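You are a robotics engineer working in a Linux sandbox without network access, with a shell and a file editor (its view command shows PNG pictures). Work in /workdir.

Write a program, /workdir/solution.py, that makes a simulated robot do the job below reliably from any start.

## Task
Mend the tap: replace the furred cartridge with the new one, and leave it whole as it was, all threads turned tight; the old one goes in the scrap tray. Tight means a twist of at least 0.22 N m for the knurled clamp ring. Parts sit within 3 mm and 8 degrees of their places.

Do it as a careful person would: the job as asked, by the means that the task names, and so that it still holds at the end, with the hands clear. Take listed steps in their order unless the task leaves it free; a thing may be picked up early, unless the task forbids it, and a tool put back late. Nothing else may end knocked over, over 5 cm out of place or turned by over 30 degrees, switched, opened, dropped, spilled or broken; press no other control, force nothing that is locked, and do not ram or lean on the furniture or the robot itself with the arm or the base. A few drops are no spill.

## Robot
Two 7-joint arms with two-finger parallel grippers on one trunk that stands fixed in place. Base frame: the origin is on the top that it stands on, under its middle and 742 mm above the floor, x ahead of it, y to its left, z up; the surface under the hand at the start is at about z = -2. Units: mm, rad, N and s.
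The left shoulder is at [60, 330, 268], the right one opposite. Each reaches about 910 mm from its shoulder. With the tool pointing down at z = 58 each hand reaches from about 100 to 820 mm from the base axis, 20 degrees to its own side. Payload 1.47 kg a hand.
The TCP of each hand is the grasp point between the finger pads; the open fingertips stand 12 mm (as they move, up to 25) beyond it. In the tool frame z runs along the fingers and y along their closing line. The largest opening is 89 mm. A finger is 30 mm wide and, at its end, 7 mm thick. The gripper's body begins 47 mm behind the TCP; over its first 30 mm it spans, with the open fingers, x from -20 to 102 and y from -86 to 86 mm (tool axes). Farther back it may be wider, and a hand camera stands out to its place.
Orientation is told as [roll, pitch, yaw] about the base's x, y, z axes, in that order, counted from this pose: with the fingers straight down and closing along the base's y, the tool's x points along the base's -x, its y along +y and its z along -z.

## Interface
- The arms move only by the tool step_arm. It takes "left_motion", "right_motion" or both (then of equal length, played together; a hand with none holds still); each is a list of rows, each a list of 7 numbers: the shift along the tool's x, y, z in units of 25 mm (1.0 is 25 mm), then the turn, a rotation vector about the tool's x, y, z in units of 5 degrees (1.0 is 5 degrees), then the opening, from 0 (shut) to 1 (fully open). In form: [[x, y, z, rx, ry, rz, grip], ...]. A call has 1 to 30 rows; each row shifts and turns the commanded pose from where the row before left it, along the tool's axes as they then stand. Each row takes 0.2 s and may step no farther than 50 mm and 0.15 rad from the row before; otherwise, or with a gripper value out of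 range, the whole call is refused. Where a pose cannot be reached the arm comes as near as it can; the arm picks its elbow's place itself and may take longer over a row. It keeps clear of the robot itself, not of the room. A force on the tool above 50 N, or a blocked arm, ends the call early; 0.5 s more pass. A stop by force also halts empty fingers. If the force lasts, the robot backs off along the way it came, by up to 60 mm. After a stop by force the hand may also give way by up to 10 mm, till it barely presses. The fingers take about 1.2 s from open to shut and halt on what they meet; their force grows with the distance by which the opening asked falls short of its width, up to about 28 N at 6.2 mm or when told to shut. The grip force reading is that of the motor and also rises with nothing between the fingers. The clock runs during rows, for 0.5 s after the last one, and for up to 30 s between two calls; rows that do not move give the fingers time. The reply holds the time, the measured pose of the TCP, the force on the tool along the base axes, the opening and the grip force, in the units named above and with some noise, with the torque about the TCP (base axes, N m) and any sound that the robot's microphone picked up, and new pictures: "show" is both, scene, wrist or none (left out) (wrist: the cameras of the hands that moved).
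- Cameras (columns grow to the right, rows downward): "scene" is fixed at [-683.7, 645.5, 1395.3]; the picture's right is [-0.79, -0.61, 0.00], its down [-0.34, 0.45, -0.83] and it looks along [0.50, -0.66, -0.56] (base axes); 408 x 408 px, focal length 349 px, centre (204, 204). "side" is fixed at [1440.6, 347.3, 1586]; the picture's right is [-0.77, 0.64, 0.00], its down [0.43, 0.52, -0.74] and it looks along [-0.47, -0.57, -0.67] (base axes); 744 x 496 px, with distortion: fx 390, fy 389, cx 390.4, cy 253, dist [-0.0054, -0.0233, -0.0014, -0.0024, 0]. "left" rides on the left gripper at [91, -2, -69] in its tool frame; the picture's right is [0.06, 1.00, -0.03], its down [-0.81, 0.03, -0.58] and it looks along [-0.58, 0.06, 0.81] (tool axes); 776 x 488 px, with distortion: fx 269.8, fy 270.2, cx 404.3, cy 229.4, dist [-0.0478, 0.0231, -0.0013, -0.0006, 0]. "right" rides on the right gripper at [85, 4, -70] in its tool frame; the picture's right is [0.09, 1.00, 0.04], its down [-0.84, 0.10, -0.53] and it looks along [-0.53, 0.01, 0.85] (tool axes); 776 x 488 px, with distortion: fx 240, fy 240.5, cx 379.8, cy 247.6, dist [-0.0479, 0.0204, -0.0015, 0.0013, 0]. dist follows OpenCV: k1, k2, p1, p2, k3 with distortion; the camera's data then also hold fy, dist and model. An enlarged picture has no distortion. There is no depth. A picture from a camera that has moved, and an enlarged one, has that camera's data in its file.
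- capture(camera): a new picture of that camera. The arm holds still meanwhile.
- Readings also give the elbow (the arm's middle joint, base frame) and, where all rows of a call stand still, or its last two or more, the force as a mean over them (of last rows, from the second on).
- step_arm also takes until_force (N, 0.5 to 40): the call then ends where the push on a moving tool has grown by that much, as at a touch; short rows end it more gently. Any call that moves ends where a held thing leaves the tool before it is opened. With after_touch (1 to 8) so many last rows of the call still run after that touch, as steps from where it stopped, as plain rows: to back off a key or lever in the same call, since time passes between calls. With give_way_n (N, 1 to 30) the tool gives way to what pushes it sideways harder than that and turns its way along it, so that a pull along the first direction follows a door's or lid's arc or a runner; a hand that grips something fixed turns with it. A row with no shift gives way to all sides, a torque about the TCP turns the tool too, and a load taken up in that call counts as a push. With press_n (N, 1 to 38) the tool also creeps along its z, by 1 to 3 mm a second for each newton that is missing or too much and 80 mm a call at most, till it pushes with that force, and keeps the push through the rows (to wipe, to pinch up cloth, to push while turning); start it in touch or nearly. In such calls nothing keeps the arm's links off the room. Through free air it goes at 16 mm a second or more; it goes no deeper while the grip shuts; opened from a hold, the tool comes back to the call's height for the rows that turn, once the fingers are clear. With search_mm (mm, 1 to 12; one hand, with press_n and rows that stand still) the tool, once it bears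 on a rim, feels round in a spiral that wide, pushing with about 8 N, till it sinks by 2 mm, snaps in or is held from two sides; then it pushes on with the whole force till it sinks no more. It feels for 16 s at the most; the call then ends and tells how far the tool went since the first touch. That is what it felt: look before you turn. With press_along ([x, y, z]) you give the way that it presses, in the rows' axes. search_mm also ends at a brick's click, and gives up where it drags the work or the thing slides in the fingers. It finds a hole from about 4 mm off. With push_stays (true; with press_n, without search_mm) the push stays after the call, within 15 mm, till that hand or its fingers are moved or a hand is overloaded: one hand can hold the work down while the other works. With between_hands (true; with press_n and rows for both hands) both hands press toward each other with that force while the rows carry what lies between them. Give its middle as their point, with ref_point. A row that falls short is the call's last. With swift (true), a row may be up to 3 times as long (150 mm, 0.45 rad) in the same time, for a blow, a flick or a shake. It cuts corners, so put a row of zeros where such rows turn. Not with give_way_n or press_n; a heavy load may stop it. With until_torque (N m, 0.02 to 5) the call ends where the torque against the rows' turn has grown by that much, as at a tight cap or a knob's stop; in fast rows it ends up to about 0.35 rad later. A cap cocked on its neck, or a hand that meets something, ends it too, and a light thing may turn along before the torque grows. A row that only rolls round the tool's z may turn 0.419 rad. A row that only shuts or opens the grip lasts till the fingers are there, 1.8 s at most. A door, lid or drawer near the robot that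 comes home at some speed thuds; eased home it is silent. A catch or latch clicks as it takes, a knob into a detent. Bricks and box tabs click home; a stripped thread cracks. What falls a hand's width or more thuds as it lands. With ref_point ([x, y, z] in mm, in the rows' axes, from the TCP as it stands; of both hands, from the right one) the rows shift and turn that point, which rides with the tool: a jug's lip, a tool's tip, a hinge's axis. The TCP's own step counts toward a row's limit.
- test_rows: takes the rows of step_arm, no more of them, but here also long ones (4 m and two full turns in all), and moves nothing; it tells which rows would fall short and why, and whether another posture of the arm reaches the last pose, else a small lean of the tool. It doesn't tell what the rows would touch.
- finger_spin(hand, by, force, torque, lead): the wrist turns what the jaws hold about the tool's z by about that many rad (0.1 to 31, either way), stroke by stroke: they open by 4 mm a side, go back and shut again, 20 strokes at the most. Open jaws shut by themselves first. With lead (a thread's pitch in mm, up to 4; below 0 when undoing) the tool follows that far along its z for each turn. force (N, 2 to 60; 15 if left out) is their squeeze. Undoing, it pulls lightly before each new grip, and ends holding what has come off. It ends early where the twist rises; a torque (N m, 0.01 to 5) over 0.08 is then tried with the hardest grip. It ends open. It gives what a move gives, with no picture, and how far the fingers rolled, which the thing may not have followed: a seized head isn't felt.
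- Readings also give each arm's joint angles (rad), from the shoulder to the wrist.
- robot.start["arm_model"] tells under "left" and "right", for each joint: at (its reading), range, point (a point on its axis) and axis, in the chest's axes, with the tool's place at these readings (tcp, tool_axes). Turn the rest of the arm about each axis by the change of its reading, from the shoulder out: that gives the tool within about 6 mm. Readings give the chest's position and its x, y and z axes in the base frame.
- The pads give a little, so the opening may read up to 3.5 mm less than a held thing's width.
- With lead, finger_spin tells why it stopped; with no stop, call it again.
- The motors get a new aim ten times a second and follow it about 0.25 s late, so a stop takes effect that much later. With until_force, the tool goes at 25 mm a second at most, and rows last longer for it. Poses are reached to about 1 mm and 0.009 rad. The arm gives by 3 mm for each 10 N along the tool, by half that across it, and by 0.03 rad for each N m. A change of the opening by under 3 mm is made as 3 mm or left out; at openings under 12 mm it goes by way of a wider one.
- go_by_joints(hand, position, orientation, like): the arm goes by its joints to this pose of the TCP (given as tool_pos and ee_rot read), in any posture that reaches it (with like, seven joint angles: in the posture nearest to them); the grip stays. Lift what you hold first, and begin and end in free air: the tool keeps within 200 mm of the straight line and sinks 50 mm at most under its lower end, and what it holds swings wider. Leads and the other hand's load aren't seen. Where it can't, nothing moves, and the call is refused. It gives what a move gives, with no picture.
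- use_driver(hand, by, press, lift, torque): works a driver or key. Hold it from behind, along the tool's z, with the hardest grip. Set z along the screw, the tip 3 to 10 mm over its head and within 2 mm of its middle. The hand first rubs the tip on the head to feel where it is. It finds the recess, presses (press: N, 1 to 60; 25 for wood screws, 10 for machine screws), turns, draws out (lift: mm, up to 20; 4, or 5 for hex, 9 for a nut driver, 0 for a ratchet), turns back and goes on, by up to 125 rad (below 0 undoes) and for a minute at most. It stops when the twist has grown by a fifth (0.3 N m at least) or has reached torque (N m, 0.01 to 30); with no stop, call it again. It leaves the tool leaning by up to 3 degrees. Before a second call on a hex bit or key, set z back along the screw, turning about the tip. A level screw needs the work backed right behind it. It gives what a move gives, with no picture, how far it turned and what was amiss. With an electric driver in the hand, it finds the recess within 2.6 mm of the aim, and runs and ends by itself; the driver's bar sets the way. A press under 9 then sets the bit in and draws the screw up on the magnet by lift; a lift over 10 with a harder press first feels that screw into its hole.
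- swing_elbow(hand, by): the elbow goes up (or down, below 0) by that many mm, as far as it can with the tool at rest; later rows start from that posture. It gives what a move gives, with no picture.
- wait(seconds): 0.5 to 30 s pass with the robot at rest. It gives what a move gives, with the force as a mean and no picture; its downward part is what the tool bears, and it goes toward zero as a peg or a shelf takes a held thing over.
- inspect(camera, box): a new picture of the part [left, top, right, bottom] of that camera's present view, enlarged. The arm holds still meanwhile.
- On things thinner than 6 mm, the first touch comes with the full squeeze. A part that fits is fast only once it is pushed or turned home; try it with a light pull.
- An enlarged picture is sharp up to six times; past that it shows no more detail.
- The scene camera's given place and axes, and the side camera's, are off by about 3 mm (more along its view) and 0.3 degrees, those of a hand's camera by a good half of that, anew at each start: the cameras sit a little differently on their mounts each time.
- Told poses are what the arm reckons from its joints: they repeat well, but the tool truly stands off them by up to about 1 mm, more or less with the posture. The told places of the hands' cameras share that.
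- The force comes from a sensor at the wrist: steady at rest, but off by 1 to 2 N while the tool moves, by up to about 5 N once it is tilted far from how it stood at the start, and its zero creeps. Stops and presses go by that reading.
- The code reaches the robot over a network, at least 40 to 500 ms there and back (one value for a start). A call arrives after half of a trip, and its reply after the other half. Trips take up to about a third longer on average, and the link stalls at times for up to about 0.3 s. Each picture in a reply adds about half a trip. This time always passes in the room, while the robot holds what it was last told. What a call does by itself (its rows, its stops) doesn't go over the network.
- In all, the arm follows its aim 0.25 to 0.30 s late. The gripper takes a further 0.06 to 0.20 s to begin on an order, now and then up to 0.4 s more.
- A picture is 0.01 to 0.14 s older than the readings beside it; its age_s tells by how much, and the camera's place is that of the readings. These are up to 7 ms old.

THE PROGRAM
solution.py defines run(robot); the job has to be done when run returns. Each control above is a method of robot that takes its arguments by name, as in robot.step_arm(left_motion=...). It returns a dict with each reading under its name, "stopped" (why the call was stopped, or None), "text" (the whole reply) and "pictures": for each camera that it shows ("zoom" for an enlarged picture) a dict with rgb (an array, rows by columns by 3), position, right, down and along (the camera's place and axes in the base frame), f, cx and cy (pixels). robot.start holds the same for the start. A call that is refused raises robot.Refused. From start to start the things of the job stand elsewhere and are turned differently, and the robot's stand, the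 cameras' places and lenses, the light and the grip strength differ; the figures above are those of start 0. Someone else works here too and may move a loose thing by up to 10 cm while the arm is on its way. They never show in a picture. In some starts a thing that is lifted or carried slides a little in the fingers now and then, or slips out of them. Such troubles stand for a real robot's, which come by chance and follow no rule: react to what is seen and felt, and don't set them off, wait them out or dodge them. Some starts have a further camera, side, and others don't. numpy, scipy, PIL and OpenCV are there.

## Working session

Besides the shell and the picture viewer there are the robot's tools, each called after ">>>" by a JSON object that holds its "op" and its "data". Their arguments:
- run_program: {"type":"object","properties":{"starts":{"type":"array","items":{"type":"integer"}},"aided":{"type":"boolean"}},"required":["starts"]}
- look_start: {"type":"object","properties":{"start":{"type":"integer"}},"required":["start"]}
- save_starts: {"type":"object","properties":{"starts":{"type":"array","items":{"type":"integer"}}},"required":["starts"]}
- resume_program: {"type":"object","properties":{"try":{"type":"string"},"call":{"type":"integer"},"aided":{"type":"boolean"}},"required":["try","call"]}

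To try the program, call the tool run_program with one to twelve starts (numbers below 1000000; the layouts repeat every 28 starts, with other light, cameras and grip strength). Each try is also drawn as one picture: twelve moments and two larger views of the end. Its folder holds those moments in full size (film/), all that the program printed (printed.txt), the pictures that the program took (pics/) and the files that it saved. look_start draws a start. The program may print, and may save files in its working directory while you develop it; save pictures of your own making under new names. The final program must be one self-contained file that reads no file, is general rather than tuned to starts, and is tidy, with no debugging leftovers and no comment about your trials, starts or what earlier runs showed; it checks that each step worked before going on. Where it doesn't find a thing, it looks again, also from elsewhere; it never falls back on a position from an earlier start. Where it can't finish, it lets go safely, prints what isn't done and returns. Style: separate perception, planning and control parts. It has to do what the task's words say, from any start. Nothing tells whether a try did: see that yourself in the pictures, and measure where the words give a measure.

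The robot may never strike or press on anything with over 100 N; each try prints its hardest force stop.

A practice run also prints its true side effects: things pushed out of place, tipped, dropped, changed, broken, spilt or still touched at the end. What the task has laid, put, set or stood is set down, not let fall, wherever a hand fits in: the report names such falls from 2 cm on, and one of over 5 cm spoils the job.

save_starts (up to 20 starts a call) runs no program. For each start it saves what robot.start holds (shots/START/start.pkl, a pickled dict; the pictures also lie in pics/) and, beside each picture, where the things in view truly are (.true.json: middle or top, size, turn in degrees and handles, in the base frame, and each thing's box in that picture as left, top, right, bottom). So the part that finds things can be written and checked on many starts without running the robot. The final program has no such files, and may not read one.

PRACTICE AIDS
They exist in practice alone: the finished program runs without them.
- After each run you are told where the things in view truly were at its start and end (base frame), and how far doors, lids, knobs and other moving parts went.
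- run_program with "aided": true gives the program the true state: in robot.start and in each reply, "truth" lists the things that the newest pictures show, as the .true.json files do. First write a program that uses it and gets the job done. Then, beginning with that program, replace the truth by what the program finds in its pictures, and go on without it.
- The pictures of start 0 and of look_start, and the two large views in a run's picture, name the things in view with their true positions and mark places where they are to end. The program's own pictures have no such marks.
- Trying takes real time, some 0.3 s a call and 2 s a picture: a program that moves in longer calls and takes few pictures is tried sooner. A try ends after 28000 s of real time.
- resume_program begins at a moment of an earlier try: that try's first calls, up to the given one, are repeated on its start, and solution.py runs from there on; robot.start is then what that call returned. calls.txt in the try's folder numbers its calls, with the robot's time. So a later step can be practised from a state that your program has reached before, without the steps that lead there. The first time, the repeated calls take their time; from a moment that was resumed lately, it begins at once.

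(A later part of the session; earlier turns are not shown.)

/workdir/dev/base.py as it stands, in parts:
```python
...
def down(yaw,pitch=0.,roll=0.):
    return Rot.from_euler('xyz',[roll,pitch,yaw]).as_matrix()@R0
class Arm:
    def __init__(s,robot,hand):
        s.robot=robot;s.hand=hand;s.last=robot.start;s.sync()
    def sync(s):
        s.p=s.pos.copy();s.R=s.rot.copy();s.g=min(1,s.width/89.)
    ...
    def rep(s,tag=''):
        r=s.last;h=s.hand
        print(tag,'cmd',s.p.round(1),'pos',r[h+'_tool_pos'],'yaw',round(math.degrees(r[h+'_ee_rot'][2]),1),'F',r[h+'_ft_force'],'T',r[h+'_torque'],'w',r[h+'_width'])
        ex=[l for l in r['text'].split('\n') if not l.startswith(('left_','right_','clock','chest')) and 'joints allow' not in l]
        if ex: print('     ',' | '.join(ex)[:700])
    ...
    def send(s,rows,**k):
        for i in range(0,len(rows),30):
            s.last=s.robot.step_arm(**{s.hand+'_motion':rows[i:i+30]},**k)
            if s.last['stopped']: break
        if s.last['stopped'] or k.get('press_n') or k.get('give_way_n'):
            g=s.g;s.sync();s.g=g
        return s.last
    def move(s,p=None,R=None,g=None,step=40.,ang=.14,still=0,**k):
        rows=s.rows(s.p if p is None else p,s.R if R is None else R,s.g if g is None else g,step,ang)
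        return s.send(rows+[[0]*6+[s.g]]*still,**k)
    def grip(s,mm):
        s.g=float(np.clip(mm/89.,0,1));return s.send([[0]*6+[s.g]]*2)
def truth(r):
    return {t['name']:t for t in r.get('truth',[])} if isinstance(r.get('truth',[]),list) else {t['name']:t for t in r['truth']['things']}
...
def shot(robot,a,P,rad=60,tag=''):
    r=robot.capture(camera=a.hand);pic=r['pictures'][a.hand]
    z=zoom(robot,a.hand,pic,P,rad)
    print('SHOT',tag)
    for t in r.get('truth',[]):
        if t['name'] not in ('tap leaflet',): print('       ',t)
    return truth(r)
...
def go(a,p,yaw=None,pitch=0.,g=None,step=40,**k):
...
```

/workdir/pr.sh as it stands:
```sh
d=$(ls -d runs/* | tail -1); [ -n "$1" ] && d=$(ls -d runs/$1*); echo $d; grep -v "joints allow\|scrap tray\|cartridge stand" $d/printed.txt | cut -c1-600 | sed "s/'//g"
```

>>> {"op": "resume_program", "data": {"try": "006_start0", "call": 127, "aided": true}}

```text
start 0: the program ran to its end; ended at 306 s after 28 calls; force stops 0; side effects: tp cartridge is still touched; picture: runs/007_start0/film.png
truly, at the start (base frame, mm): mixer tap middle [259.0, -230.0, 80.0], turned -98.0 degrees; new cartridge middle [193.0, 71.0, 43.0], turned 38.0 degrees; tap dome middle [268.0, -163.0, 164.0], turned -98.0 degrees; tap lever middle [263.0, -202.0, 198.0], turned -98.0 degrees; scrap tray top [194.0, 239.0, 2.0], turned -90.0 degrees; tap leaflet middle [626.0, -249.0, 130.0], turned -91.0 degrees
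truly, at the end (base frame, mm): mixer tap middle [258.0, -231.0, 80.0], turned -98.0 degrees; new cartridge middle [266.0, -164.0, 176.0], turned -98.0 degrees; knurled clamp ring middle [327.0, -17.0, 5.0], turned 142.0 degrees; tap dome middle [405.0, 50.0, 12.0], turned -98.0 degrees; tap lever middle [424.0, -99.0, 15.0], turned -98.0 degrees; scrap tray top [194.0, 239.0, 2.0], turned -90.0 degrees; cartridge stand middle [192.0, 73.0, 7.0], turned -91.0 degrees; tap leaflet middle [626.0, -249.0, 130.0], turned -91.0 degrees
.3, 213.7] yaw 81.9 F [-0.4, 0.6, -0.2] T [-0.07, 0.0, 0.02] w 22.8
push cmd [ 267.2 -166.5  212. ] pos [267.3, -165.3, 213.7] yaw 81.9 F [-2.6, -1.5, 6.4] T [-0.15, 0.12, 0.02] w 22.8
push cmd [ 267.2 -166.5  209. ] pos [267.6, -165.1, 213.5] yaw 81.9 F [-3.5, -2.2, 10.0] T [-0.19, 0.22, 0.02] w 22.8
push cmd [ 267.2 -166.5  206. ] pos [267.5, -164.6, 211.1] yaw 81.9 F [-3.4, -1.8, 11.1] T [-0.17, 0.15, 0.01] w 22.8
push cmd [ 267.2 -166.5  203. ] pos [267.7, -164.9, 208.4] yaw 82.0 F [-5.5, -1.1, 12.6] T [-0.08, 0.17, 0.02] w 22.8
push cmd [ 267.2 -166.5  200. ] pos [267.7, -164.7, 208.3] yaw 81.9 F [-6.5, -4.6, 18.1] T [-0.19, 0.19, 0.02] w 22.8
push cmd [ 267.2 -166.5  197. ] pos [268.0, -164.7, 206.5] yaw 81.9 F [-7.9, -2.1, 20.0] T [-0.12, 0.25, 0.01] w 22.8
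push cmd [ 267.2 -166.5  194. ] pos [267.8, -164.5, 203.9] yaw 81.9 F [-9.0, -3.2, 22.2] T [-0.11, 0.34, 0.01] w 23.1
SHOT cart
        {'name': 'mixer tap', 'centre': [258.0, -231.0, 80.0], 'size': [250.0, 163.0, 165.0], 'yaw': -98.0, 'tilt': 0, 'foot_top_z': [-2.0, 163.0]}
        {'name': 'new cartridge', 'centre': [266.0, -164.0, 176.0], 'size': [33.0, 36.0, 67.0], 'yaw': -98.0, 'tilt': 2, 'foot_top_z': [142.0, 210.0]}
        {'name': 'knurled clamp ring', 'centre': [330.0, 61.0, 5.0], 'size': [46.0, 46.0, 15.0], 'yaw': 155.0, 'tilt': 0, 'foot_top_z': [-2.0, 13.0]}
        {'name': 'tap dome', 'centre': [405.0, 50.0, 12.0], 'size': [54.0, 54.0, 29.0], 'yaw': -98.0, 'tilt': 0, 'foot_top_z': [-2.0, 27.0]}
        {'name': 'tap lever', 'centre': [424.0, -99.0, 15.0], 'size': [121.0, 42.0, 34.0], 'yaw': -98.0, 'tilt': 0, 'foot_top_z': [-2.0, 32.0]}
        {'name': 'scrap tray', 'top': [194.0, 239.0, 2.0], 'size': [123.0, 94.0], 'yaw': -90.0}
        {'name': 'cartridge stand', 'centre': [192.0, 73.0, 7.0], 'size': [86.0, 86.0, 19.0], 'yaw': -91.0, 'tilt': 0, 'foot_top_z': [-2.0, 17.0]}
ring cmd [330.   61.   22.5] pos [330.4, 62.4, 22.1] yaw -8.3 F [0.3, -0.2, 0.6] T [0.02, 0.03, 0.01] w 0.0
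 cmd [ 266.7 -165.6  234. ] pos [266.7, -165.6, 234.0] yaw -98.2 F [-0.5, 0.1, 0.9] T [-0.01, 0.0, 0.0] w 0.0
      stopped in row 3 (right hand): the force on the tool changed by as much as was asked; the commanded pose now lies on the row's line, as far along as the tool got
push cmd [ 266.7 -165.6  232. ] pos [266.8, -165.6, 234.0] yaw -98.2 F [-1.5, -0.7, 4.9] T [-0.08, -0.01, 0.0] w 0.0
push cmd [ 266.7 -165.6  230. ] pos [266.8, -165.6, 233.9] yaw -98.2 F [-2.7, -1.9, 9.4] T [-0.12, 0.02, 0.01] w 0.0
```

```bash
cd /workdir; sh pr.sh | head -19
```

```text
runs/007_start0
above cmd [ 267.2 -166.5  230. ] pos [267.1, -165.9, 228.8] yaw 81.9 F [0.0, 0.1, -0.6] T [-0.03, 0.0, 0.0] w 22.8
push cmd [ 267.2 -166.5  227. ] pos [267.0, -165.9, 225.5] yaw 81.9 F [0.3, 0.2, -0.6] T [-0.03, 0.06, 0.0] w 22.8
push cmd [ 267.2 -166.5  224. ] pos [267.2, -165.6, 223.0] yaw 81.9 F [-0.3, 0.5, -0.4] T [-0.07, -0.04, 0.0] w 22.8
push cmd [ 267.2 -166.5  221. ] pos [267.5, -165.7, 219.5] yaw 81.9 F [0.2, 0.4, -0.6] T [-0.06, 0.05, -0.01] w 22.8
push cmd [ 267.2 -166.5  218. ] pos [267.2, -165.5, 217.1] yaw 81.9 F [0.1, 0.1, -0.5] T [-0.01, 0.03, -0.01] w 22.8
push cmd [ 267.2 -166.5  215. ] pos [267.2, -165.3, 213.7] yaw 81.9 F [-0.4, 0.6, -0.2] T [-0.07, 0.0, 0.02] w 22.8
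push cmd [ 267.2 -166.5  212. ] pos [267.3, -165.3, 213.7] yaw 81.9 F [-2.6, -1.5, 6.4] T [-0.15, 0.12, 0.02] w 22.8
push cmd [ 267.2 -166.5  209. ] pos [267.6, -165.1, 213.5] yaw 81.9 F [-3.5, -2.2, 10.0] T [-0.19, 0.22, 0.02] w 22.8
push cmd [ 267.2 -166.5  206. ] pos [267.5, -164.6, 211.1] yaw 81.9 F [-3.4, -1.8, 11.1] T [-0.17, 0.15, 0.01] w 22.8
push cmd [ 267.2 -166.5  203. ] pos [267.7, -164.9, 208.4] yaw 82.0 F [-5.5, -1.1, 12.6] T [-0.08, 0.17, 0.02] w 22.8
push cmd [ 267.2 -166.5  200. ] pos [267.7, -164.7, 208.3] yaw 81.9 F [-6.5, -4.6, 18.1] T [-0.19, 0.19, 0.02] w 22.8
push cmd [ 267.2 -166.5  197. ] pos [268.0, -164.7, 206.5] yaw 81.9 F [-7.9, -2.1, 20.0] T [-0.12, 0.25, 0.01] w 22.8
push cmd [ 267.2 -166.5  194. ] pos [267.8, -164.5, 203.9] yaw 81.9 F [-9.0, -3.2, 22.2] T [-0.11, 0.34, 0.01] w 23.1
SHOT cart
        {name: mixer tap, centre: [258.0, -231.0, 80.0], size: [250.0, 163.0, 165.0], yaw: -98.0, tilt: 0, foot_top_z: [-2.0, 163.0]}
        {name: new cartridge, centre: [266.0, -164.0, 176.0], size: [33.0, 36.0, 67.0], yaw: -98.0, tilt: 2, foot_top_z: [142.0, 210.0]}
        {name: knurled clamp ring, centre: [330.0, 61.0, 5.0], size: [46.0, 46.0, 15.0], yaw: 155.0, tilt: 0, foot_top_z: [-2.0, 13.0]}
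        {name: tap dome, centre: [405.0, 50.0, 12.0], size: [54.0, 54.0, 29.0], yaw: -98.0, tilt: 0, foot_top_z: [-2.0, 27.0]}
```

```bash
cd /workdir; cat >> dev/base.py <<'E'
def F(a): return np.array(a.last[a.hand+'_ft_force'])
def push(a,dz,fmax,n=30,tag='push',zstop=None):
    for i in range(n):
        f=F(a);lat=np.clip(0.15*f[:2],-1,1)*(np.linalg.norm(f[:2])>.8)
        a.move(a.p+[*lat,dz],still=2);a.rep(tag)
        if abs(F(a)[2])>fmax: break
E
cat > dev/e5.py <<'E'
def run(robot):
    a=Arm(robot,'right');a.g=0
    x,y=267.2,-166.5;yaw=math.radians(-98)
    a.p=np.array([x,y,230.]);a.R=down(yaw+math.pi)
    a.move([x,y,215],step=5)
    push(a,-2.5,30)
    a.move(a.pos,still=2);a.rep('relax')
    a.grip(45);a.move([x,y,250],step=15,g=1);go(a,[x,y,250],yaw);T=shot(robot,a,[x,y,175],45,'cart')
    go(a,[330,61,250],yaw+1.57,g=.7);go(a,[330,61,70]);T=shot(robot,a,[330,61,10],70,'ring')
    c=np.array(T['knurled clamp ring']['centre'])*[1,1,0]
    go(a,c+[0,0,70]);go(a,c+[0,0,22.5],step=10);a.grip(0);a.rep('ring')
    go(a,c+[0,0,250]);go(a,[x,y,250],yaw);go(a,[x,y,205],step=10,until_force=5);a.rep()
    push(a,-2,4)
E
cat dev/base.py dev/e5.py > solution.py
```

```text
(no output)
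```

>>> {"op": "resume_program", "data": {"try": "007_start0", "call": 129, "aided": true}}

```text
start 0: the program ran to its end; ended at 314 s after 35 calls; force stops 0; side effects: tp cartridge is still touched; picture: runs/008_start0/film.png
truly, at the start (base frame, mm): mixer tap middle [259.0, -230.0, 80.0], turned -98.0 degrees; new cartridge middle [193.0, 71.0, 43.0], turned 38.0 degrees; tap dome middle [268.0, -163.0, 164.0], turned -98.0 degrees; tap lever middle [263.0, -202.0, 198.0], turned -98.0 degrees; scrap tray top [194.0, 239.0, 2.0], turned -90.0 degrees; tap leaflet middle [626.0, -249.0, 130.0], turned -91.0 degrees
truly, at the end (base frame, mm): mixer tap middle [258.0, -231.0, 80.0], turned -98.0 degrees; new cartridge middle [266.0, -164.0, 163.0], turned -98.0 degrees; knurled clamp ring middle [330.0, 9.0, 5.0], turned 138.0 degrees; tap dome middle [405.0, 50.0, 12.0], turned -98.0 degrees; tap lever middle [424.0, -99.0, 15.0], turned -98.0 degrees; furred cartridge middle [191.0, 241.0, 35.0], turned -98.0 degrees; scrap tray top [194.0, 239.0, 2.0], turned -90.0 degrees; cartridge stand middle [192.0, 73.0, 7.0], turned -91.0 degrees; tap leaflet middle [626.0, -249.0, 130.0], turned -91.0 degrees
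t': 0, 'foot_top_z': [-2.0, 13.0]}
        {'name': 'tap dome', 'centre': [405.0, 50.0, 12.0], 'size': [54.0, 54.0, 29.0], 'yaw': -98.0, 'tilt': 0, 'foot_top_z': [-2.0, 27.0]}
        {'name': 'tap lever', 'centre': [424.0, -99.0, 15.0], 'size': [121.0, 42.0, 34.0], 'yaw': -98.0, 'tilt': 0, 'foot_top_z': [-2.0, 32.0]}
        {'name': 'furred cartridge', 'centre': [191.0, 241.0, 35.0], 'size': [33.0, 36.0, 67.0], 'yaw': -98.0, 'tilt': 0, 'foot_top_z': [2.0, 69.0]}
        {'name': 'scrap tray', 'top': [194.0, 239.0, 2.0], 'size': [123.0, 94.0], 'yaw': -90.0}
        {'name': 'cartridge stand', 'centre': [192.0, 73.0, 7.0], 'size': [86.0, 86.0, 19.0], 'yaw': -91.0, 'tilt': 0, 'foot_top_z': [-2.0, 17.0]}
SHOT ring
        {'name': 'mixer tap', 'centre': [258.0, -231.0, 80.0], 'size': [250.0, 163.0, 165.0], 'yaw': -98.0, 'tilt': 0, 'foot_top_z': [-2.0, 163.0]}
        {'name': 'new cartridge', 'centre': [266.0, -164.0, 163.0], 'size': [33.0, 36.0, 67.0], 'yaw': -98.0, 'tilt': 0, 'foot_top_z': [129.0, 197.0]}
        {'name': 'knurled clamp ring', 'centre': [329.0, 25.0, 5.0], 'size': [46.0, 46.0, 15.0], 'yaw': 149.0, 'tilt': 0, 'foot_top_z': [-2.0, 13.0]}
        {'name': 'tap dome', 'centre': [405.0, 50.0, 12.0], 'size': [54.0, 54.0, 29.0], 'yaw': -98.0, 'tilt': 0, 'foot_top_z': [-2.0, 27.0]}
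        {'name': 'tap lever', 'centre': [424.0, -99.0, 15.0], 'size': [121.0, 42.0, 34.0], 'yaw': -98.0, 'tilt': 0, 'foot_top_z': [-2.0, 32.0]}
        {'name': 'furred cartridge', 'centre': [191.0, 241.0, 35.0], 'size': [33.0, 36.0, 67.0], 'yaw': -98.0, 'tilt': 0, 'foot_top_z': [2.0, 69.0]}
        {'name': 'scrap tray', 'top': [194.0, 239.0, 2.0], 'size': [123.0, 94.0], 'yaw': -90.0}
        {'name': 'cartridge stand', 'centre': [192.0, 73.0, 7.0], 'size': [86.0, 86.0, 19.0], 'yaw': -91.0, 'tilt': 0, 'foot_top_z': [-2.0, 17.0]}
        {'name': 'scrap tray', 'centre': [194.0, 239.0, 15.0], 'size': [134.0, 103.0, 35.0], 'yaw': -90.0, 'tilt': 0, 'foot_top_z': [-2.0, 32.0]}
ring cmd [329.   25.   22.5] pos [329.0, 27.6, 25.5] yaw -8.2 F [-0.9, 0.4, 7.0] T [-0.03, -0.05, 0.03] w 22.0
 cmd [ 267.4 -166.1  221.1] pos [267.4, -166.1, 221.1] yaw -97.9 F [-0.7, -0.1, 0.8] T [-0.01, -0.06, 0.0] w 0.0
      stopped in row 5 (right hand): the force on the tool changed by as much as was asked; the commanded pose now lies on the row's line, as far along as the tool got
push cmd [ 267.4 -166.1  219.1] pos [267.4, -166.1, 221.1] yaw -98.0 F [-1.5, -1.5, 4.8] T [0.01, 0.0, 0.0] w 0.0
```

```bash
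cd /workdir; sh pr.sh | head -21; tail -1 runs/008*/calls.txt
```

```text
runs/008_start0
push cmd [ 267.2 -166.5  212.5] pos [266.9, -165.8, 213.7] yaw 81.9 F [-1.9, -0.9, 4.5] T [-0.11, 0.01, 0.0] w 22.8
push cmd [ 266.9 -166.6  210. ] pos [267.3, -165.4, 213.2] yaw 81.9 F [-2.6, -1.6, 9.1] T [-0.13, 0.12, 0.0] w 22.8
push cmd [ 266.5 -166.9  207.5] pos [267.1, -165.5, 212.4] yaw 81.9 F [-2.6, -1.8, 11.0] T [-0.12, 0.14, -0.01] w 22.8
push cmd [ 266.1 -167.1  205. ] pos [267.4, -165.1, 210.0] yaw 81.9 F [-1.2, -0.3, 10.2] T [-0.1, 0.04, 0.02] w 22.8
push cmd [ 266.  -167.2  202.5] pos [267.0, -164.9, 209.0] yaw 81.9 F [-2.1, -1.0, 12.6] T [-0.12, 0.04, 0.0] w 22.8
push cmd [ 265.6 -167.3  200. ] pos [267.2, -164.8, 208.7] yaw 81.9 F [-3.9, -2.9, 18.8] T [-0.2, 0.17, 0.01] w 22.8
push cmd [ 265.1 -167.8  197.5] pos [267.1, -164.9, 206.4] yaw 81.9 F [-1.7, -0.8, 17.7] T [-0.14, 0.06, 0.01] w 22.8
push cmd [ 264.8 -167.9  195. ] pos [267.3, -165.0, 203.8] yaw 81.9 F [-2.1, -1.4, 17.6] T [-0.12, 0.04, 0.02] w 22.8
push cmd [ 264.5 -168.1  192.5] pos [267.2, -165.1, 201.9] yaw 81.9 F [-0.9, -0.2, 17.2] T [-0.08, 0.02, 0.03] w 22.8
push cmd [ 264.4 -168.1  190. ] pos [267.0, -165.0, 198.8] yaw 81.8 F [-1.0, 0.7, 17.0] T [-0.04, 0.0, 0.01] w 22.8
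push cmd [ 264.2 -168.   187.5] pos [267.1, -165.1, 196.5] yaw 81.8 F [-0.4, 1.0, 17.1] T [-0.01, 0.04, 0.02] w 22.8
push cmd [ 264.1 -167.9  185. ] pos [267.2, -164.9, 193.9] yaw 81.8 F [-0.4, 0.7, 17.3] T [-0.03, 0.03, 0.0] w 22.8
push cmd [ 264.1 -167.8  182.5] pos [267.0, -165.1, 191.4] yaw 81.8 F [-0.7, 0.3, 17.3] T [-0.04, 0.05, 0.02] w 22.8
push cmd [ 264.1 -167.8  180. ] pos [267.1, -165.1, 191.1] yaw 81.8 F [-2.2, -1.5, 21.5] T [-0.05, 0.15, 0.04] w 22.8
push cmd [ 263.8 -168.   177.5] pos [267.3, -165.2, 191.0] yaw 81.8 F [-4.1, -3.5, 26.5] T [-0.04, 0.2, 0.02] w 22.8
push cmd [ 263.1 -168.5  175. ] pos [267.2, -165.1, 189.3] yaw 81.8 F [-3.8, -1.3, 28.2] T [-0.14, 0.13, 0.02] w 22.8
push cmd [ 262.6 -168.7  172.5] pos [267.2, -165.1, 189.3] yaw 81.8 F [-1.9, -4.5, 32.8] T [-0.19, 0.21, 0.06] w 22.8
relax cmd [ 267.2 -165.1  189.3] pos [267.3, -164.7, 189.3] yaw 81.8 F [0.3, -3.0, 2.5] T [-0.03, -0.09, -0.03] w 22.8
SHOT cart
        {name: mixer tap, centre: [258.0, -231.0, 80.0], size: [250.0, 163.0, 165.0], yaw: -98.0, tilt: 0, foot_top_z: [-2.0, 163.0]}
164 314.4 s step_arm
```

```bash
cd /workdir; tail -14 runs/008*/calls.txt; python3 - <<'E'
s=open('dev/base.py').read()
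s=s.replace("""        if t['name'] not in ('tap leaflet',): print('       ',t)""","""        if t['name'] not in ('tap leaflet','scrap tray','cartridge stand'): print('       ',t['name'],t['centre'],t['yaw'],t['tilt'],t['foot_top_z'])""")
open('dev/base.py','w').write(s)
E
cat > dev/e6.py <<'E'
def roll(a,ang,dz=0,step=.3,**k):
    n=int(math.ceil(abs(ang)/step))
    rows=[[0,0,dz/n/25,0,0,math.degrees(ang/n)/5,a.g]]*n
    a.R=a.R@Rot.from_rotvec([0,0,ang]).as_matrix();a.p=a.p+[0,0,-dz]
    return a.send(rows,**k)
def run(robot):
    a=Arm(robot,'right');a.g=.7
    x,y=267.2,-165.3;yaw=math.radians(-98)
    for i in range(4):
        r=robot.wait(seconds=.5);r=robot.capture(camera='right');T=truth(r);print(r['clock'],T['knurled clamp ring']['centre'])
    c=np.array(T['knurled clamp ring']['centre'])*[1,1,0]
    go(a,c+[0,0,70]);go(a,c+[0,0,22.5],step=10);a.grip(0);a.rep('ring')
    go(a,c+[0,0,250]);go(a,[x,y,250],yaw);go(a,[x,y,205],step=10,until_force=5);a.rep()
    push(a,-2,4)
    for i in range(4):
        roll(a,-.4,step=.1);a.rep('back')
    for i in range(10):
        roll(a,.4,.1,step=.1,until_torque=.15);a.rep('fwd')
        if a.last['stopped']: break
E
cat dev/base.py dev/e6.py > solution.py
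```

```text
151 297.2 s step_arm
152 297.2 s capture
153 297.3 s inspect
154 300.6 s step_arm
155 302.3 s step_arm
156 302.4 s capture
157 302.4 s inspect
158 303.4 s step_arm
159 305.0 s step_arm
160 306.8 s step_arm
161 307.8 s step_arm
162 311.0 s step_arm
163 313.2 s step_arm
164 314.4 s step_arm
```

>>> {"op": "resume_program", "data": {"try": "008_start0", "call": 157, "aided": true}}

```text
start 0: the program crashed; ended at 304 s after 2 calls; force stops 0; side effects: none; picture: runs/009_start0/film.png
truly, at the start (base frame, mm): mixer tap middle [259.0, -230.0, 80.0], turned -98.0 degrees; new cartridge middle [193.0, 71.0, 43.0], turned 38.0 degrees; tap dome middle [268.0, -163.0, 164.0], turned -98.0 degrees; tap lever middle [263.0, -202.0, 198.0], turned -98.0 degrees; scrap tray top [194.0, 239.0, 2.0], turned -90.0 degrees; tap leaflet middle [626.0, -249.0, 130.0], turned -91.0 degrees
truly, at the end (base frame, mm): mixer tap middle [258.0, -231.0, 80.0], turned -98.0 degrees; new cartridge middle [266.0, -164.0, 163.0], turned -98.0 degrees; knurled clamp ring middle [327.0, -17.0, 5.0], turned 142.0 degrees; tap dome middle [405.0, 50.0, 12.0], turned -98.0 degrees; tap lever middle [424.0, -99.0, 15.0], turned -98.0 degrees; furred cartridge middle [191.0, 241.0, 35.0], turned -98.0 degrees; scrap tray top [194.0, 239.0, 2.0], turned -90.0 degrees; cartridge stand middle [192.0, 73.0, 7.0], turned -91.0 degrees; scrap tray middle [194.0, 239.0, 15.0], turned -90.0 degrees; tap leaflet middle [626.0, -249.0, 130.0], turned -91.0 degrees
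Traceback (most recent call last):
  File "solution.py", line 97, in run
    r=robot.wait(seconds=.5);r=robot.capture(camera='right');T=truth(r);print(r['clock'],T['knurled clamp ring']['centre'])
                                                                              ~^^^^^^^^^
KeyError: 'clock'
```

```bash
cd /workdir; sh pr.sh | head -21; tail -1 runs/009*/calls.txt
```

```text
runs/009_start0
Traceback (most recent call last):
  File "solution.py", line 97, in run
    r=robot.wait(seconds=.5);r=robot.capture(camera=right);T=truth(r);print(r[clock],T[knurled clamp ring][centre])
                                                                              ~^^^^^^^^^
KeyError: clock
159 303.6 s capture
```

```bash
cd /workdir; sed -i "s/print(r\['clock'\],/print(/; s/for i in range(4):\n        r=robot.wait/XX/" dev/e6.py; sed -i "s/s.last=robot.start;s.sync()/s.last=robot.start if 'clock' in robot.start else robot.wait(seconds=.5);s.sync()/" dev/base.py; cat dev/base.py dev/e6.py > solution.py
```

```text
(no output)
```

>>> {"op": "resume_program", "data": {"try": "008_start0", "call": 157, "aided": true}}

```text
start 0: the program ran to its end; ended at 349 s after 36 calls; force stops 0; side effects: tp nut is still touched; picture: runs/010_start0/film.png
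truly, at the start (base frame, mm): mixer tap middle [259.0, -230.0, 80.0], turned -98.0 degrees; new cartridge middle [193.0, 71.0, 43.0], turned 38.0 degrees; tap dome middle [268.0, -163.0, 164.0], turned -98.0 degrees; tap lever middle [263.0, -202.0, 198.0], turned -98.0 degrees; scrap tray top [194.0, 239.0, 2.0], turned -90.0 degrees; tap leaflet middle [626.0, -249.0, 130.0], turned -91.0 degrees
truly, at the end (base frame, mm): mixer tap middle [258.0, -231.0, 80.0], turned -98.0 degrees; new cartridge middle [266.0, -164.0, 163.0], turned -98.0 degrees; knurled clamp ring middle [268.0, -165.0, 170.0], turned -84.0 degrees; tap dome middle [405.0, 50.0, 12.0], turned -98.0 degrees; tap lever middle [424.0, -99.0, 15.0], turned -98.0 degrees; furred cartridge middle [191.0, 241.0, 35.0], turned -98.0 degrees; scrap tray top [194.0, 239.0, 2.0], turned -90.0 degrees; cartridge stand middle [192.0, 73.0, 7.0], turned -91.0 degrees; tap leaflet middle [626.0, -249.0, 130.0], turned -91.0 degrees; scrap tray middle [194.0, 239.0, 15.0], turned -90.0 degrees
.5 F [0.1, 0.7, -0.1] T [-0.11, 0.01, 0.01] w 46.8
push cmd [ 267.2 -165.3  201. ] pos [270.0, -165.6, 200.1] yaw -97.5 F [0.1, 0.2, -0.2] T [-0.03, 0.02, 0.0] w 46.8
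push cmd [ 267.2 -165.3  199. ] pos [269.9, -165.6, 198.2] yaw -97.5 F [-0.2, 0.5, 0.0] T [-0.07, -0.03, 0.0] w 46.8
push cmd [ 267.2 -165.3  197. ] pos [270.0, -165.6, 196.5] yaw -97.5 F [-0.1, 0.5, -0.1] T [-0.08, -0.02, 0.0] w 46.8
push cmd [ 267.2 -165.3  195. ] pos [270.2, -165.7, 194.2] yaw -97.5 F [0.0, 0.5, 0.1] T [-0.06, 0.0, -0.01] w 46.8
push cmd [ 267.2 -165.3  193. ] pos [270.0, -165.5, 191.8] yaw -97.5 F [0.0, 0.3, 0.1] T [-0.04, 0.0, 0.0] w 46.8
push cmd [ 267.2 -165.3  191. ] pos [270.0, -165.5, 191.2] yaw -97.5 F [-0.7, 0.8, 0.7] T [-0.03, -0.03, -0.01] w 46.8
push cmd [ 267.1 -165.2  189. ] pos [269.8, -165.3, 190.9] yaw -97.5 F [-2.5, -0.1, 4.6] T [-0.03, 0.01, 0.0] w 46.8
back cmd [ 267.1 -165.2  189. ] pos [268.6, -165.1, 189.5] yaw -74.9 F [-3.3, 2.2, 3.0] T [-0.09, 0.08, -0.02] w 46.8
back cmd [ 267.1 -165.2  189. ] pos [268.7, -165.1, 189.4] yaw -51.8 F [-2.5, 1.9, 2.6] T [0.01, 0.05, -0.02] w 46.8
back cmd [ 267.1 -165.2  189. ] pos [268.8, -164.9, 187.9] yaw -28.7 F [-4.7, 1.5, 0.7] T [-0.03, 0.06, -0.01] w 46.8
back cmd [ 267.1 -165.2  189. ] pos [268.8, -165.1, 188.0] yaw -5.9 F [-2.9, 2.3, -0.7] T [-0.02, 0.03, -0.02] w 46.8
fwd cmd [ 267.1 -165.2  188.9] pos [268.8, -165.2, 187.9] yaw -28.5 F [-4.7, 0.9, 1.0] T [-0.01, 0.03, 0.0] w 46.8
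fwd cmd [ 267.1 -165.2  188.8] pos [268.8, -165.3, 187.8] yaw -51.5 F [-3.0, 1.8, -1.1] T [-0.03, 0.05, 0.0] w 46.8
fwd cmd [ 267.1 -165.2  188.7] pos [268.7, -165.3, 188.2] yaw -74.5 F [-4.9, 0.8, 1.7] T [-0.1, 0.05, 0.01] w 46.8
fwd cmd [ 267.1 -165.2  188.6] pos [268.3, -165.6, 187.8] yaw -97.3 F [-3.8, 1.9, -0.7] T [-0.05, 0.05, 0.01] w 46.8
fwd cmd [ 267.1 -165.2  188.5] pos [268.3, -165.4, 187.8] yaw -120.4 F [-3.9, 2.0, 1.0] T [0.03, 0.07, 0.01] w 46.8
fwd cmd [ 267.1 -165.2  188.4] pos [268.2, -165.4, 187.9] yaw -143.2 F [-3.9, 2.1, 0.7] T [-0.03, 0.09, 0.02] w 46.8
fwd cmd [ 267.1 -165.2  188.3] pos [268.1, -165.4, 187.9] yaw -166.1 F [-4.6, 1.9, -0.8] T [-0.02, 0.0, 0.01] w 46.8
fwd cmd [ 267.1 -165.2  188.2] pos [268.0, -165.4, 187.7] yaw 171.0 F [-4.3, 2.0, -0.5] T [-0.02, 0.05, 0.01] w 46.8
fwd cmd [ 267.1 -165.2  188.1] pos [268.3, -165.2, 187.9] yaw 148.1 F [-4.4, 2.4, 0.4] T [-0.04, 0.06, 0.0] w 46.8
fwd cmd [ 267.1 -165.2  188. ] pos [268.3, -165.2, 187.8] yaw 125.1 F [-3.6, 2.1, -0.6] T [-0.02, 0.05, 0.0] w 46.8
```

```bash
cd /workdir; tail -1 runs/010*/calls.txt; cat > dev/e7.py <<'E'
def roll(a,ang,dz=0,step=.3,**k):
    n=int(math.ceil(abs(ang)/step))
    rows=[[0,0,dz/n/25,0,0,math.degrees(ang/n)/5,a.g]]*n
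    a.R=a.R@Rot.from_rotvec([0,0,ang]).as_matrix();a.p=a.p+[0,0,-dz]
    return a.send(rows,**k)
def run(robot):
    a=Arm(robot,'right');a.g=0
    a.move(a.p+[-.6,.3,0]);a.rep()
    for k in range(9):
        a.grip(58);roll(a,-3.14,step=.4);a.grip(0);a.rep('regrip')
        for i in range(3):
            roll(a,1.047,step=.15,until_torque=.15,press_n=4,give_way_n=2);a.rep('fwd')
            if a.last['stopped']: return
E
cat dev/base.py dev/e7.py > solution.py
```

```text
193 349.4 s step_arm
```

>>> {"op": "resume_program", "data": {"try": "010_start0", "call": 193, "aided": true}}

```text
start 0: the program ran to its end; ended at 422 s after 37 calls; force stops 0; side effects: tp nut is still touched; picture: runs/011_start0/film.png
truly, at the start (base frame, mm): mixer tap middle [259.0, -230.0, 80.0], turned -98.0 degrees; new cartridge middle [193.0, 71.0, 43.0], turned 38.0 degrees; tap dome middle [268.0, -163.0, 164.0], turned -98.0 degrees; tap lever middle [263.0, -202.0, 198.0], turned -98.0 degrees; scrap tray top [194.0, 239.0, 2.0], turned -90.0 degrees; tap leaflet middle [626.0, -249.0, 130.0], turned -91.0 degrees
truly, at the end (base frame, mm): mixer tap middle [257.0, -231.0, 80.0], turned -98.0 degrees; new cartridge middle [266.0, -165.0, 163.0], turned -98.0 degrees; knurled clamp ring middle [267.0, -165.0, 160.0], turned -45.0 degrees; tap dome middle [405.0, 50.0, 12.0], turned -98.0 degrees; tap lever middle [424.0, -99.0, 15.0], turned -98.0 degrees; furred cartridge middle [191.0, 241.0, 35.0], turned -98.0 degrees; scrap tray top [194.0, 239.0, 2.0], turned -90.0 degrees; cartridge stand middle [192.0, 73.0, 7.0], turned -91.0 degrees; tap leaflet middle [626.0, -249.0, 130.0], turned -91.0 degrees; scrap tray middle [194.0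, 239.0, 15.0], turned -90.0 degrees
[0.07, -0.06, 0.05] w 46.4
regrip cmd [ 266.6 -164.1  187. ] pos [266.3, -163.9, 185.7] yaw -55.4 F [4.4, 4.2, -0.2] T [0.06, -0.06, 0.01] w 46.4
fwd cmd [ 267.8 -163.5  185.6] pos [267.8, -163.5, 185.6] yaw -115.2 F [4.8, -0.1, 2.6] T [-0.07, -0.15, 0.05] w 46.4
fwd cmd [ 269.  -164.8  185.2] pos [269.0, -164.8, 185.2] yaw -175.2 F [2.6, -3.4, 3.9] T [-0.04, -0.01, 0.03] w 46.4
fwd cmd [ 268.1 -166.1  185. ] pos [268.1, -166.1, 185.0] yaw 124.8 F [-1.7, -0.9, 3.3] T [-0.09, 0.01, 0.04] w 46.4
regrip cmd [ 268.1 -166.1  185. ] pos [268.3, -166.2, 183.7] yaw -55.2 F [-0.1, 0.1, 0.2] T [-0.03, -0.01, -0.01] w 46.4
fwd cmd [ 266.6 -166.7  183.5] pos [266.6, -166.7, 183.5] yaw -115.3 F [-0.9, -1.1, 2.4] T [0.0, 0.02, 0.03] w 46.4
fwd cmd [ 265.6 -165.3  183.1] pos [265.6, -165.3, 183.1] yaw -175.3 F [-0.1, 4.2, 1.7] T [0.09, 0.13, 0.05] w 46.4
fwd cmd [ 266.4 -164.   182.9] pos [266.4, -164.0, 182.9] yaw 124.7 F [1.9, 3.4, 2.2] T [-0.2, -0.08, 0.03] w 46.4
regrip cmd [ 266.4 -164.   182.9] pos [266.7, -163.9, 180.8] yaw -55.3 F [0.6, 0.5, 3.5] T [0.13, -0.03, -0.03] w 46.4
fwd cmd [ 267.8 -163.8  180.5] pos [267.8, -163.8, 180.5] yaw -115.5 F [2.3, -2.0, 5.0] T [-0.19, -0.37, -0.02] w 46.4
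fwd cmd [ 269.1 -164.8  180.3] pos [269.1, -164.8, 180.3] yaw -175.4 F [0.3, -2.7, 5.5] T [0.03, -0.12, 0.03] w 46.4
fwd cmd [ 268.2 -166.2  180.1] pos [268.2, -166.2, 180.1] yaw 124.5 F [1.1, -0.1, 3.3] T [-0.27, 0.36, -0.04] w 46.0
regrip cmd [ 268.2 -166.2  180.1] pos [268.2, -165.8, 178.6] yaw -55.2 F [2.6, 2.7, 0.2] T [-0.33, 0.17, 0.01] w 46.4
fwd cmd [ 266.9 -166.   178.2] pos [266.9, -166.0, 178.2] yaw -115.7 F [-4.8, -3.8, 6.8] T [0.02, 0.35, -0.03] w 46.4
fwd cmd [ 266.1 -165.3  177.8] pos [266.1, -165.3, 177.8] yaw -175.7 F [-0.5, 0.4, 3.4] T [0.32, -0.06, -0.02] w 46.0
fwd cmd [ 266.5 -164.4  177.4] pos [266.5, -164.4, 177.4] yaw 124.3 F [-0.8, 0.1, 3.9] T [0.22, -0.37, 0.02] w 46.0
regrip cmd [ 266.5 -164.4  177.4] pos [266.7, -165.3, 176.7] yaw -55.4 F [-2.6, -2.0, 2.5] T [0.14, -0.03, -0.02] w 46.4
fwd cmd [ 266.7 -165.4  176.4] pos [266.7, -165.4, 176.4] yaw -115.7 F [1.3, 0.9, 4.8] T [-0.08, 0.24, -0.01] w 46.0
fwd cmd [ 266.8 -165.1  176.2] pos [266.8, -165.1, 176.2] yaw -175.5 F [2.3, -3.2, 5.8] T [-0.13, -0.03, -0.04] w 46.0
fwd cmd [ 266.8 -165.1  176. ] pos [266.8, -165.1, 176.0] yaw 157.4 F [-0.1, 0.5, 2.8] T [-0.28, 0.04, -0.34] w 46.0
      stopped in row 5 (right hand): the torque grew by the amount asked; the commanded pose is now the measured one
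```

```bash
cd /workdir; sh pr.sh | head -24 | sed 's/cmd.*pos/pos/'; tail -1 runs/011*/calls.txt
```

```text
runs/011_start0
 pos [268.4, -165.2, 187.8] yaw 125.1 F [-3.7, 2.2, -0.4] T [-0.02, 0.04, 0.0] w 46.8
regrip pos [268.4, -166.4, 187.8] yaw -55.1 F [-2.6, -1.8, 1.2] T [-0.16, 0.1, -0.01] w 46.4
fwd pos [266.9, -166.5, 187.5] yaw -115.0 F [-2.2, -0.1, 2.7] T [-0.09, 0.02, 0.03] w 46.4
fwd pos [266.1, -165.3, 187.6] yaw -175.3 F [-0.3, 2.0, 3.6] T [-0.14, 0.02, 0.04] w 46.4
fwd pos [266.6, -164.1, 187.0] yaw 124.9 F [2.6, 2.8, 2.1] T [0.07, -0.06, 0.05] w 46.4
regrip pos [266.3, -163.9, 185.7] yaw -55.4 F [4.4, 4.2, -0.2] T [0.06, -0.06, 0.01] w 46.4
fwd pos [267.8, -163.5, 185.6] yaw -115.2 F [4.8, -0.1, 2.6] T [-0.07, -0.15, 0.05] w 46.4
fwd pos [269.0, -164.8, 185.2] yaw -175.2 F [2.6, -3.4, 3.9] T [-0.04, -0.01, 0.03] w 46.4
fwd pos [268.1, -166.1, 185.0] yaw 124.8 F [-1.7, -0.9, 3.3] T [-0.09, 0.01, 0.04] w 46.4
regrip pos [268.3, -166.2, 183.7] yaw -55.2 F [-0.1, 0.1, 0.2] T [-0.03, -0.01, -0.01] w 46.4
fwd pos [266.6, -166.7, 183.5] yaw -115.3 F [-0.9, -1.1, 2.4] T [0.0, 0.02, 0.03] w 46.4
fwd pos [265.6, -165.3, 183.1] yaw -175.3 F [-0.1, 4.2, 1.7] T [0.09, 0.13, 0.05] w 46.4
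fwd pos [266.4, -164.0, 182.9] yaw 124.7 F [1.9, 3.4, 2.2] T [-0.2, -0.08, 0.03] w 46.4
regrip pos [266.7, -163.9, 180.8] yaw -55.3 F [0.6, 0.5, 3.5] T [0.13, -0.03, -0.03] w 46.4
fwd pos [267.8, -163.8, 180.5] yaw -115.5 F [2.3, -2.0, 5.0] T [-0.19, -0.37, -0.02] w 46.4
fwd pos [269.1, -164.8, 180.3] yaw -175.4 F [0.3, -2.7, 5.5] T [0.03, -0.12, 0.03] w 46.4
fwd pos [268.2, -166.2, 180.1] yaw 124.5 F [1.1, -0.1, 3.3] T [-0.27, 0.36, -0.04] w 46.0
regrip pos [268.2, -165.8, 178.6] yaw -55.2 F [2.6, 2.7, 0.2] T [-0.33, 0.17, 0.01] w 46.4
fwd pos [266.9, -166.0, 178.2] yaw -115.7 F [-4.8, -3.8, 6.8] T [0.02, 0.35, -0.03] w 46.4
fwd pos [266.1, -165.3, 177.8] yaw -175.7 F [-0.5, 0.4, 3.4] T [0.32, -0.06, -0.02] w 46.0
fwd pos [266.5, -164.4, 177.4] yaw 124.3 F [-0.8, 0.1, 3.9] T [0.22, -0.37, 0.02] w 46.0
regrip pos [266.7, -165.3, 176.7] yaw -55.4 F [-2.6, -2.0, 2.5] T [0.14, -0.03, -0.02] w 46.4
fwd pos [266.7, -165.4, 176.4] yaw -115.7 F [1.3, 0.9, 4.8] T [-0.08, 0.24, -0.01] w 46.0
230 421.9 s step_arm
```

```bash
cd /workdir; cat > dev/e8.py <<'E'
def roll(a,ang,dz=0,step=.3,**k):
    n=int(math.ceil(abs(ang)/step))
    rows=[[0,0,dz/n/25,0,0,math.degrees(ang/n)/5,a.g]]*n+[[0]*6+[a.g]]*2
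    a.R=a.R@Rot.from_rotvec([0,0,ang]).as_matrix();a.p=a.p+[0,0,-dz]
    return a.send(rows,**k)
def fine(a,p,yaw,g=None):
    go(a,p,yaw,g=g);g=a.g;a.sync();a.g=g;a.move(p,down(yaw),still=1)
def run(robot):
    a=Arm(robot,'right');a.g=0
    x,y=267.2,-165.2;yaw=math.radians(-98)
    for i in range(8):
        roll(a,.03);a.rep('tight')
        if abs(a.last['right_torque'][2])>.45: break
    a.grip(70);a.move(a.p+[0,0,70],g=1);fine(a,[x,y,250],yaw);T=shot(robot,a,[x,y,175],45,'ring on')
    c=np.array(T['tap dome']['centre'])*[1,1,0]
    go(a,c+[0,0,250]);fine(a,c+[0,0,70],yaw);go(a,c+[0,0,24],step=10);a.grip(0);a.rep('dome')
    go(a,c+[0,0,250]);fine(a,[x,y,250],yaw);go(a,[x,y,195],step=10,until_force=5);a.rep()
    push(a,-2.5,27)
    a.move(a.pos,still=2);a.grip(89);a.move(a.p+[0,0,70]);T=shot(robot,a,[x,y,175],45,'dome on')
    c=np.array([429.6,-60,0])
    go(a,c+[0,0,250]);fine(a,c+[0,0,70],yaw,.7);go(a,c+[0,0,25],step=10);a.grip(0);a.rep('lever')
    go(a,c+[0,0,250]);fine(a,[x,y,250],yaw);go(a,[x,y,226],step=10,until_force=5);a.rep()
    push(a,-2.5,30)
    a.move(a.pos,still=2);a.grip(89);a.move(a.p+[0,0,70]);T=shot(robot,a,[x,y,195],45,'lever on')
E
cat dev/base.py dev/e8.py > solution.py
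```

```text
(no output)
```

>>> {"op": "resume_program", "data": {"try": "011_start0", "call": 230, "aided": true}}

```text
start 0: the program ran to its end; ended at 529 s after 81 calls; force stops 0; side effects: none; picture: runs/012_start0/film.png
truly, at the start (base frame, mm): mixer tap middle [259.0, -230.0, 80.0], turned -98.0 degrees; new cartridge middle [193.0, 71.0, 43.0], turned 38.0 degrees; tap dome middle [268.0, -163.0, 164.0], turned -98.0 degrees; tap lever middle [263.0, -202.0, 198.0], turned -98.0 degrees; scrap tray top [194.0, 239.0, 2.0], turned -90.0 degrees; tap leaflet middle [626.0, -249.0, 130.0], turned -91.0 degrees
truly, at the end (base frame, mm): mixer tap middle [257.0, -231.0, 80.0], turned -98.0 degrees; knurled clamp ring middle [267.0, -165.0, 160.0], turned -51.0 degrees; tap dome middle [267.0, -165.0, 164.0], turned -98.0 degrees; tap lever middle [261.0, -203.0, 200.0], turned -98.0 degrees; furred cartridge middle [191.0, 241.0, 35.0], turned -98.0 degrees; scrap tray top [194.0, 239.0, 2.0], turned -90.0 degrees; cartridge stand middle [192.0, 73.0, 7.0], turned -91.0 degrees; tap leaflet middle [626.0, -249.0, 130.0], turned -91.0 degrees
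64.5, 224.3] yaw -98.0 F [-0.4, 0.0, -0.3] T [0.01, -0.06, 0.0] w 42.0
push cmd [ 267.2 -165.2  221. ] pos [266.9, -164.5, 221.4] yaw -98.1 F [-0.5, -1.3, 2.3] T [-0.07, -0.03, 0.0] w 42.0
push cmd [ 267.1 -165.4  218.5] pos [267.1, -164.7, 217.9] yaw -98.1 F [0.4, -0.7, -0.7] T [0.01, -0.04, -0.01] w 42.0
push cmd [ 267.2 -165.5  216. ] pos [267.0, -164.6, 215.4] yaw -98.0 F [0.1, -0.1, -0.6] T [0.0, -0.04, 0.0] w 42.0
push cmd [ 267.2 -165.5  213.5] pos [267.0, -164.8, 212.9] yaw -98.0 F [0.1, 0.2, -0.7] T [-0.03, -0.03, 0.0] w 42.0
push cmd [ 267.2 -165.5  211. ] pos [267.0, -164.9, 210.8] yaw -98.0 F [-0.1, -0.1, -0.6] T [0.0, -0.05, -0.02] w 42.0
push cmd [ 267.2 -165.5  208.5] pos [267.1, -164.7, 210.4] yaw -98.0 F [-2.4, -1.7, 4.3] T [-0.14, -0.13, -0.03] w 42.0
push cmd [ 266.8 -165.8  206. ] pos [267.1, -164.8, 210.4] yaw -98.0 F [-2.1, -1.1, 7.9] T [-0.18, -0.1, -0.02] w 42.0
push cmd [ 266.5 -165.9  203.5] pos [267.2, -164.7, 210.3] yaw -98.1 F [-4.5, -3.2, 14.3] T [-0.2, -0.02, -0.01] w 42.0
push cmd [ 265.8 -166.4  201. ] pos [267.2, -164.8, 210.2] yaw -98.1 F [-4.4, -3.2, 17.4] T [-0.12, 0.01, -0.02] w 42.0
push cmd [ 265.2 -166.9  198.5] pos [267.3, -164.8, 209.5] yaw -98.1 F [-4.0, -2.7, 20.5] T [-0.04, 0.06, -0.01] w 42.0
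push cmd [ 264.6 -167.3  196. ] pos [267.3, -164.7, 208.3] yaw -98.1 F [-2.7, -1.0, 21.8] T [-0.06, 0.05, 0.0] w 42.0
push cmd [ 264.2 -167.4  193.5] pos [267.2, -164.6, 205.3] yaw -98.1 F [-2.8, -0.5, 22.4] T [-0.04, 0.02, 0.0] w 42.0
push cmd [ 263.7 -167.5  191. ] pos [267.4, -164.5, 203.2] yaw -98.1 F [-1.1, 0.6, 21.1] T [-0.03, -0.02, -0.01] w 42.0
push cmd [ 263.6 -167.4  188.5] pos [267.1, -164.3, 201.9] yaw -98.2 F [-0.2, -1.0, 22.9] T [-0.06, -0.02, -0.02] w 42.0
push cmd [ 263.6 -167.6  186. ] pos [267.0, -164.2, 200.0] yaw -98.2 F [-2.5, 0.1, 25.2] T [-0.02, 0.1, 0.0] w 42.0
push cmd [ 263.2 -167.6  183.5] pos [267.0, -164.2, 199.9] yaw -98.2 F [-3.8, -1.5, 29.6] T [-0.07, 0.15, 0.01] w 42.0
push cmd [ 262.6 -167.8  181. ] pos [267.1, -164.3, 199.8] yaw -98.1 F [-4.3, -1.8, 34.8] T [-0.12, 0.18, 0.03] w 42.0
SHOT lever on
        mixer tap [257.0, -231.0, 80.0] -98.0 0 [-2.0, 163.0]
        new cartridge [266.0, -164.0, 163.0] -98.0 0 [129.0, 197.0]
        knurled clamp ring [267.0, -165.0, 160.0] -51.0 0 [153.0, 168.0]
        tap dome [267.0, -165.0, 164.0] -98.0 0 [150.0, 179.0]
        tap lever [261.0, -203.0, 200.0] -98.0 0 [183.0, 217.0]
        furred cartridge [191.0, 241.0, 35.0] -98.0 0 [2.0, 69.0]
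```

```bash
cd /workdir; sh pr.sh | head -42 | sed 's/cmd.*pos/pos/'; tail -1 runs/012*/calls.txt
```

```text
runs/012_start0
tight pos [266.9, -165.3, 176.0] yaw 156.6 F [-0.1, -0.2, 2.7] T [-0.51, 0.25, -0.03] w 46.0
tight pos [266.9, -165.3, 175.9] yaw 154.8 F [1.0, 1.7, 0.5] T [-0.58, 0.32, 0.21] w 46.0
tight pos [266.8, -165.3, 175.8] yaw 153.4 F [0.8, 1.0, 0.9] T [-0.57, 0.38, 0.24] w 46.0
tight pos [266.7, -165.3, 175.6] yaw 151.8 F [1.9, 1.5, 0.2] T [-0.56, 0.37, 0.3] w 46.4
tight pos [266.6, -165.2, 175.7] yaw 150.0 F [1.6, 1.7, 0.1] T [0.3, -0.34, 0.56] w 46.4
SHOT ring on
        mixer tap [257.0, -231.0, 80.0] -98.0 0 [-2.0, 163.0]
        new cartridge [266.0, -165.0, 163.0] -98.0 0 [129.0, 197.0]
        knurled clamp ring [267.0, -165.0, 160.0] -51.0 0 [153.0, 168.0]
        tap dome [405.0, 50.0, 12.0] -98.0 0 [-2.0, 27.0]
        tap lever [424.0, -99.0, 15.0] -98.0 0 [-2.0, 32.0]
        furred cartridge [191.0, 241.0, 35.0] -98.0 0 [2.0, 69.0]
dome pos [405.1, 50.1, 24.4] yaw -97.9 F [0.0, 0.0, 0.6] T [-0.02, 0.01, 0.01] w 53.6
 pos [267.2, -165.3, 194.4] yaw -97.9 F [-0.3, 0.0, 0.2] T [0.01, -0.04, 0.0] w 53.6
push pos [267.2, -165.7, 192.4] yaw -97.9 F [-0.3, 0.2, 0.1] T [-0.03, -0.06, -0.01] w 53.6
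push pos [267.2, -165.5, 189.8] yaw -97.9 F [-0.3, 0.3, 0.2] T [-0.05, -0.04, 0.0] w 53.6
push pos [266.8, -165.3, 187.3] yaw -97.9 F [-0.1, 0.1, -0.1] T [-0.02, -0.01, -0.01] w 53.6
push pos [267.0, -165.1, 184.7] yaw -97.9 F [0.0, 0.3, -0.1] T [-0.04, 0.0, -0.01] w 53.6
push pos [266.9, -165.1, 182.2] yaw -97.9 F [-0.4, 0.4, 0.1] T [-0.06, -0.05, -0.01] w 53.6
push pos [266.7, -165.2, 180.1] yaw -97.9 F [-0.2, 0.1, -0.2] T [-0.03, -0.05, -0.01] w 53.6
push pos [266.9, -164.9, 177.5] yaw -97.9 F [0.3, 0.0, 1.9] T [-0.02, 0.04, 0.0] w 53.6
push pos [267.1, -164.7, 177.4] yaw -97.9 F [-1.7, -1.1, 7.3] T [-0.11, 0.11, 0.0] w 53.6
push pos [267.1, -164.7, 177.3] yaw -98.0 F [-2.1, -1.3, 11.3] T [-0.15, 0.12, 0.0] w 53.6
push pos [267.2, -164.7, 177.3] yaw -98.0 F [-3.7, -2.8, 15.8] T [-0.17, 0.18, 0.0] w 53.6
push pos [267.1, -164.7, 177.0] yaw -98.0 F [-4.9, -3.7, 21.2] T [-0.14, 0.12, -0.01] w 53.6
push pos [266.9, -165.0, 175.8] yaw -98.0 F [-5.2, -4.1, 23.5] T [-0.11, 0.12, -0.02] w 53.6
      heard: snap
push pos [266.9, -165.0, 171.6] yaw -98.1 F [-1.7, 0.1, 17.7] T [-0.08, 0.04, -0.03] w 53.6
push pos [266.9, -165.0, 171.6] yaw -98.1 F [-2.7, -1.2, 23.7] T [-0.11, 0.09, -0.01] w 53.6
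push pos [266.9, -164.8, 166.7] yaw -98.0 F [-0.8, 0.2, 17.7] T [-0.03, 0.0, -0.01] w 53.6
push pos [266.9, -164.8, 166.5] yaw -98.0 F [-3.1, -2.0, 23.6] T [-0.07, 0.12, 0.01] w 53.6
push pos [266.9, -165.1, 162.2] yaw -98.0 F [1.4, 1.3, 18.3] T [-0.05, 0.03, 0.0] w 53.6
push pos [267.0, -165.0, 162.0] yaw -98.0 F [-3.0, -1.5, 24.1] T [-0.01, 0.13, 0.01] w 53.6
push pos [266.9, -165.2, 157.5] yaw -98.0 F [-0.2, 0.8, 19.7] T [-0.03, -0.01, 0.0] w 53.2
push pos [266.9, -165.2, 155.9] yaw -98.0 F [0.7, -1.4, 21.8] T [-0.03, 0.03, 0.02] w 53.2
push pos [266.8, -165.0, 154.9] yaw -98.0 F [-2.2, -0.3, 24.3] T [0.02, 0.13, 0.0] w 53.2
push pos [266.7, -165.0, 150.1] yaw -98.0 F [-0.8, 0.9, 19.6] T [-0.03, 0.09, 0.08] w 53.2
push pos [266.7, -165.0, 150.1] yaw -98.0 F [-0.9, -3.9, 25.5] T [-0.02, 0.02, 0.03] w 53.2
push pos [266.7, -165.0, 150.1] yaw -98.0 F [-5.3, -2.4, 31.2] T [-0.2, 0.24, 0.0] w 53.2
SHOT dome on
        mixer tap [257.0, -231.0, 80.0] -98.0 0 [-2.0, 163.0]
311 529.1 s inspect
```

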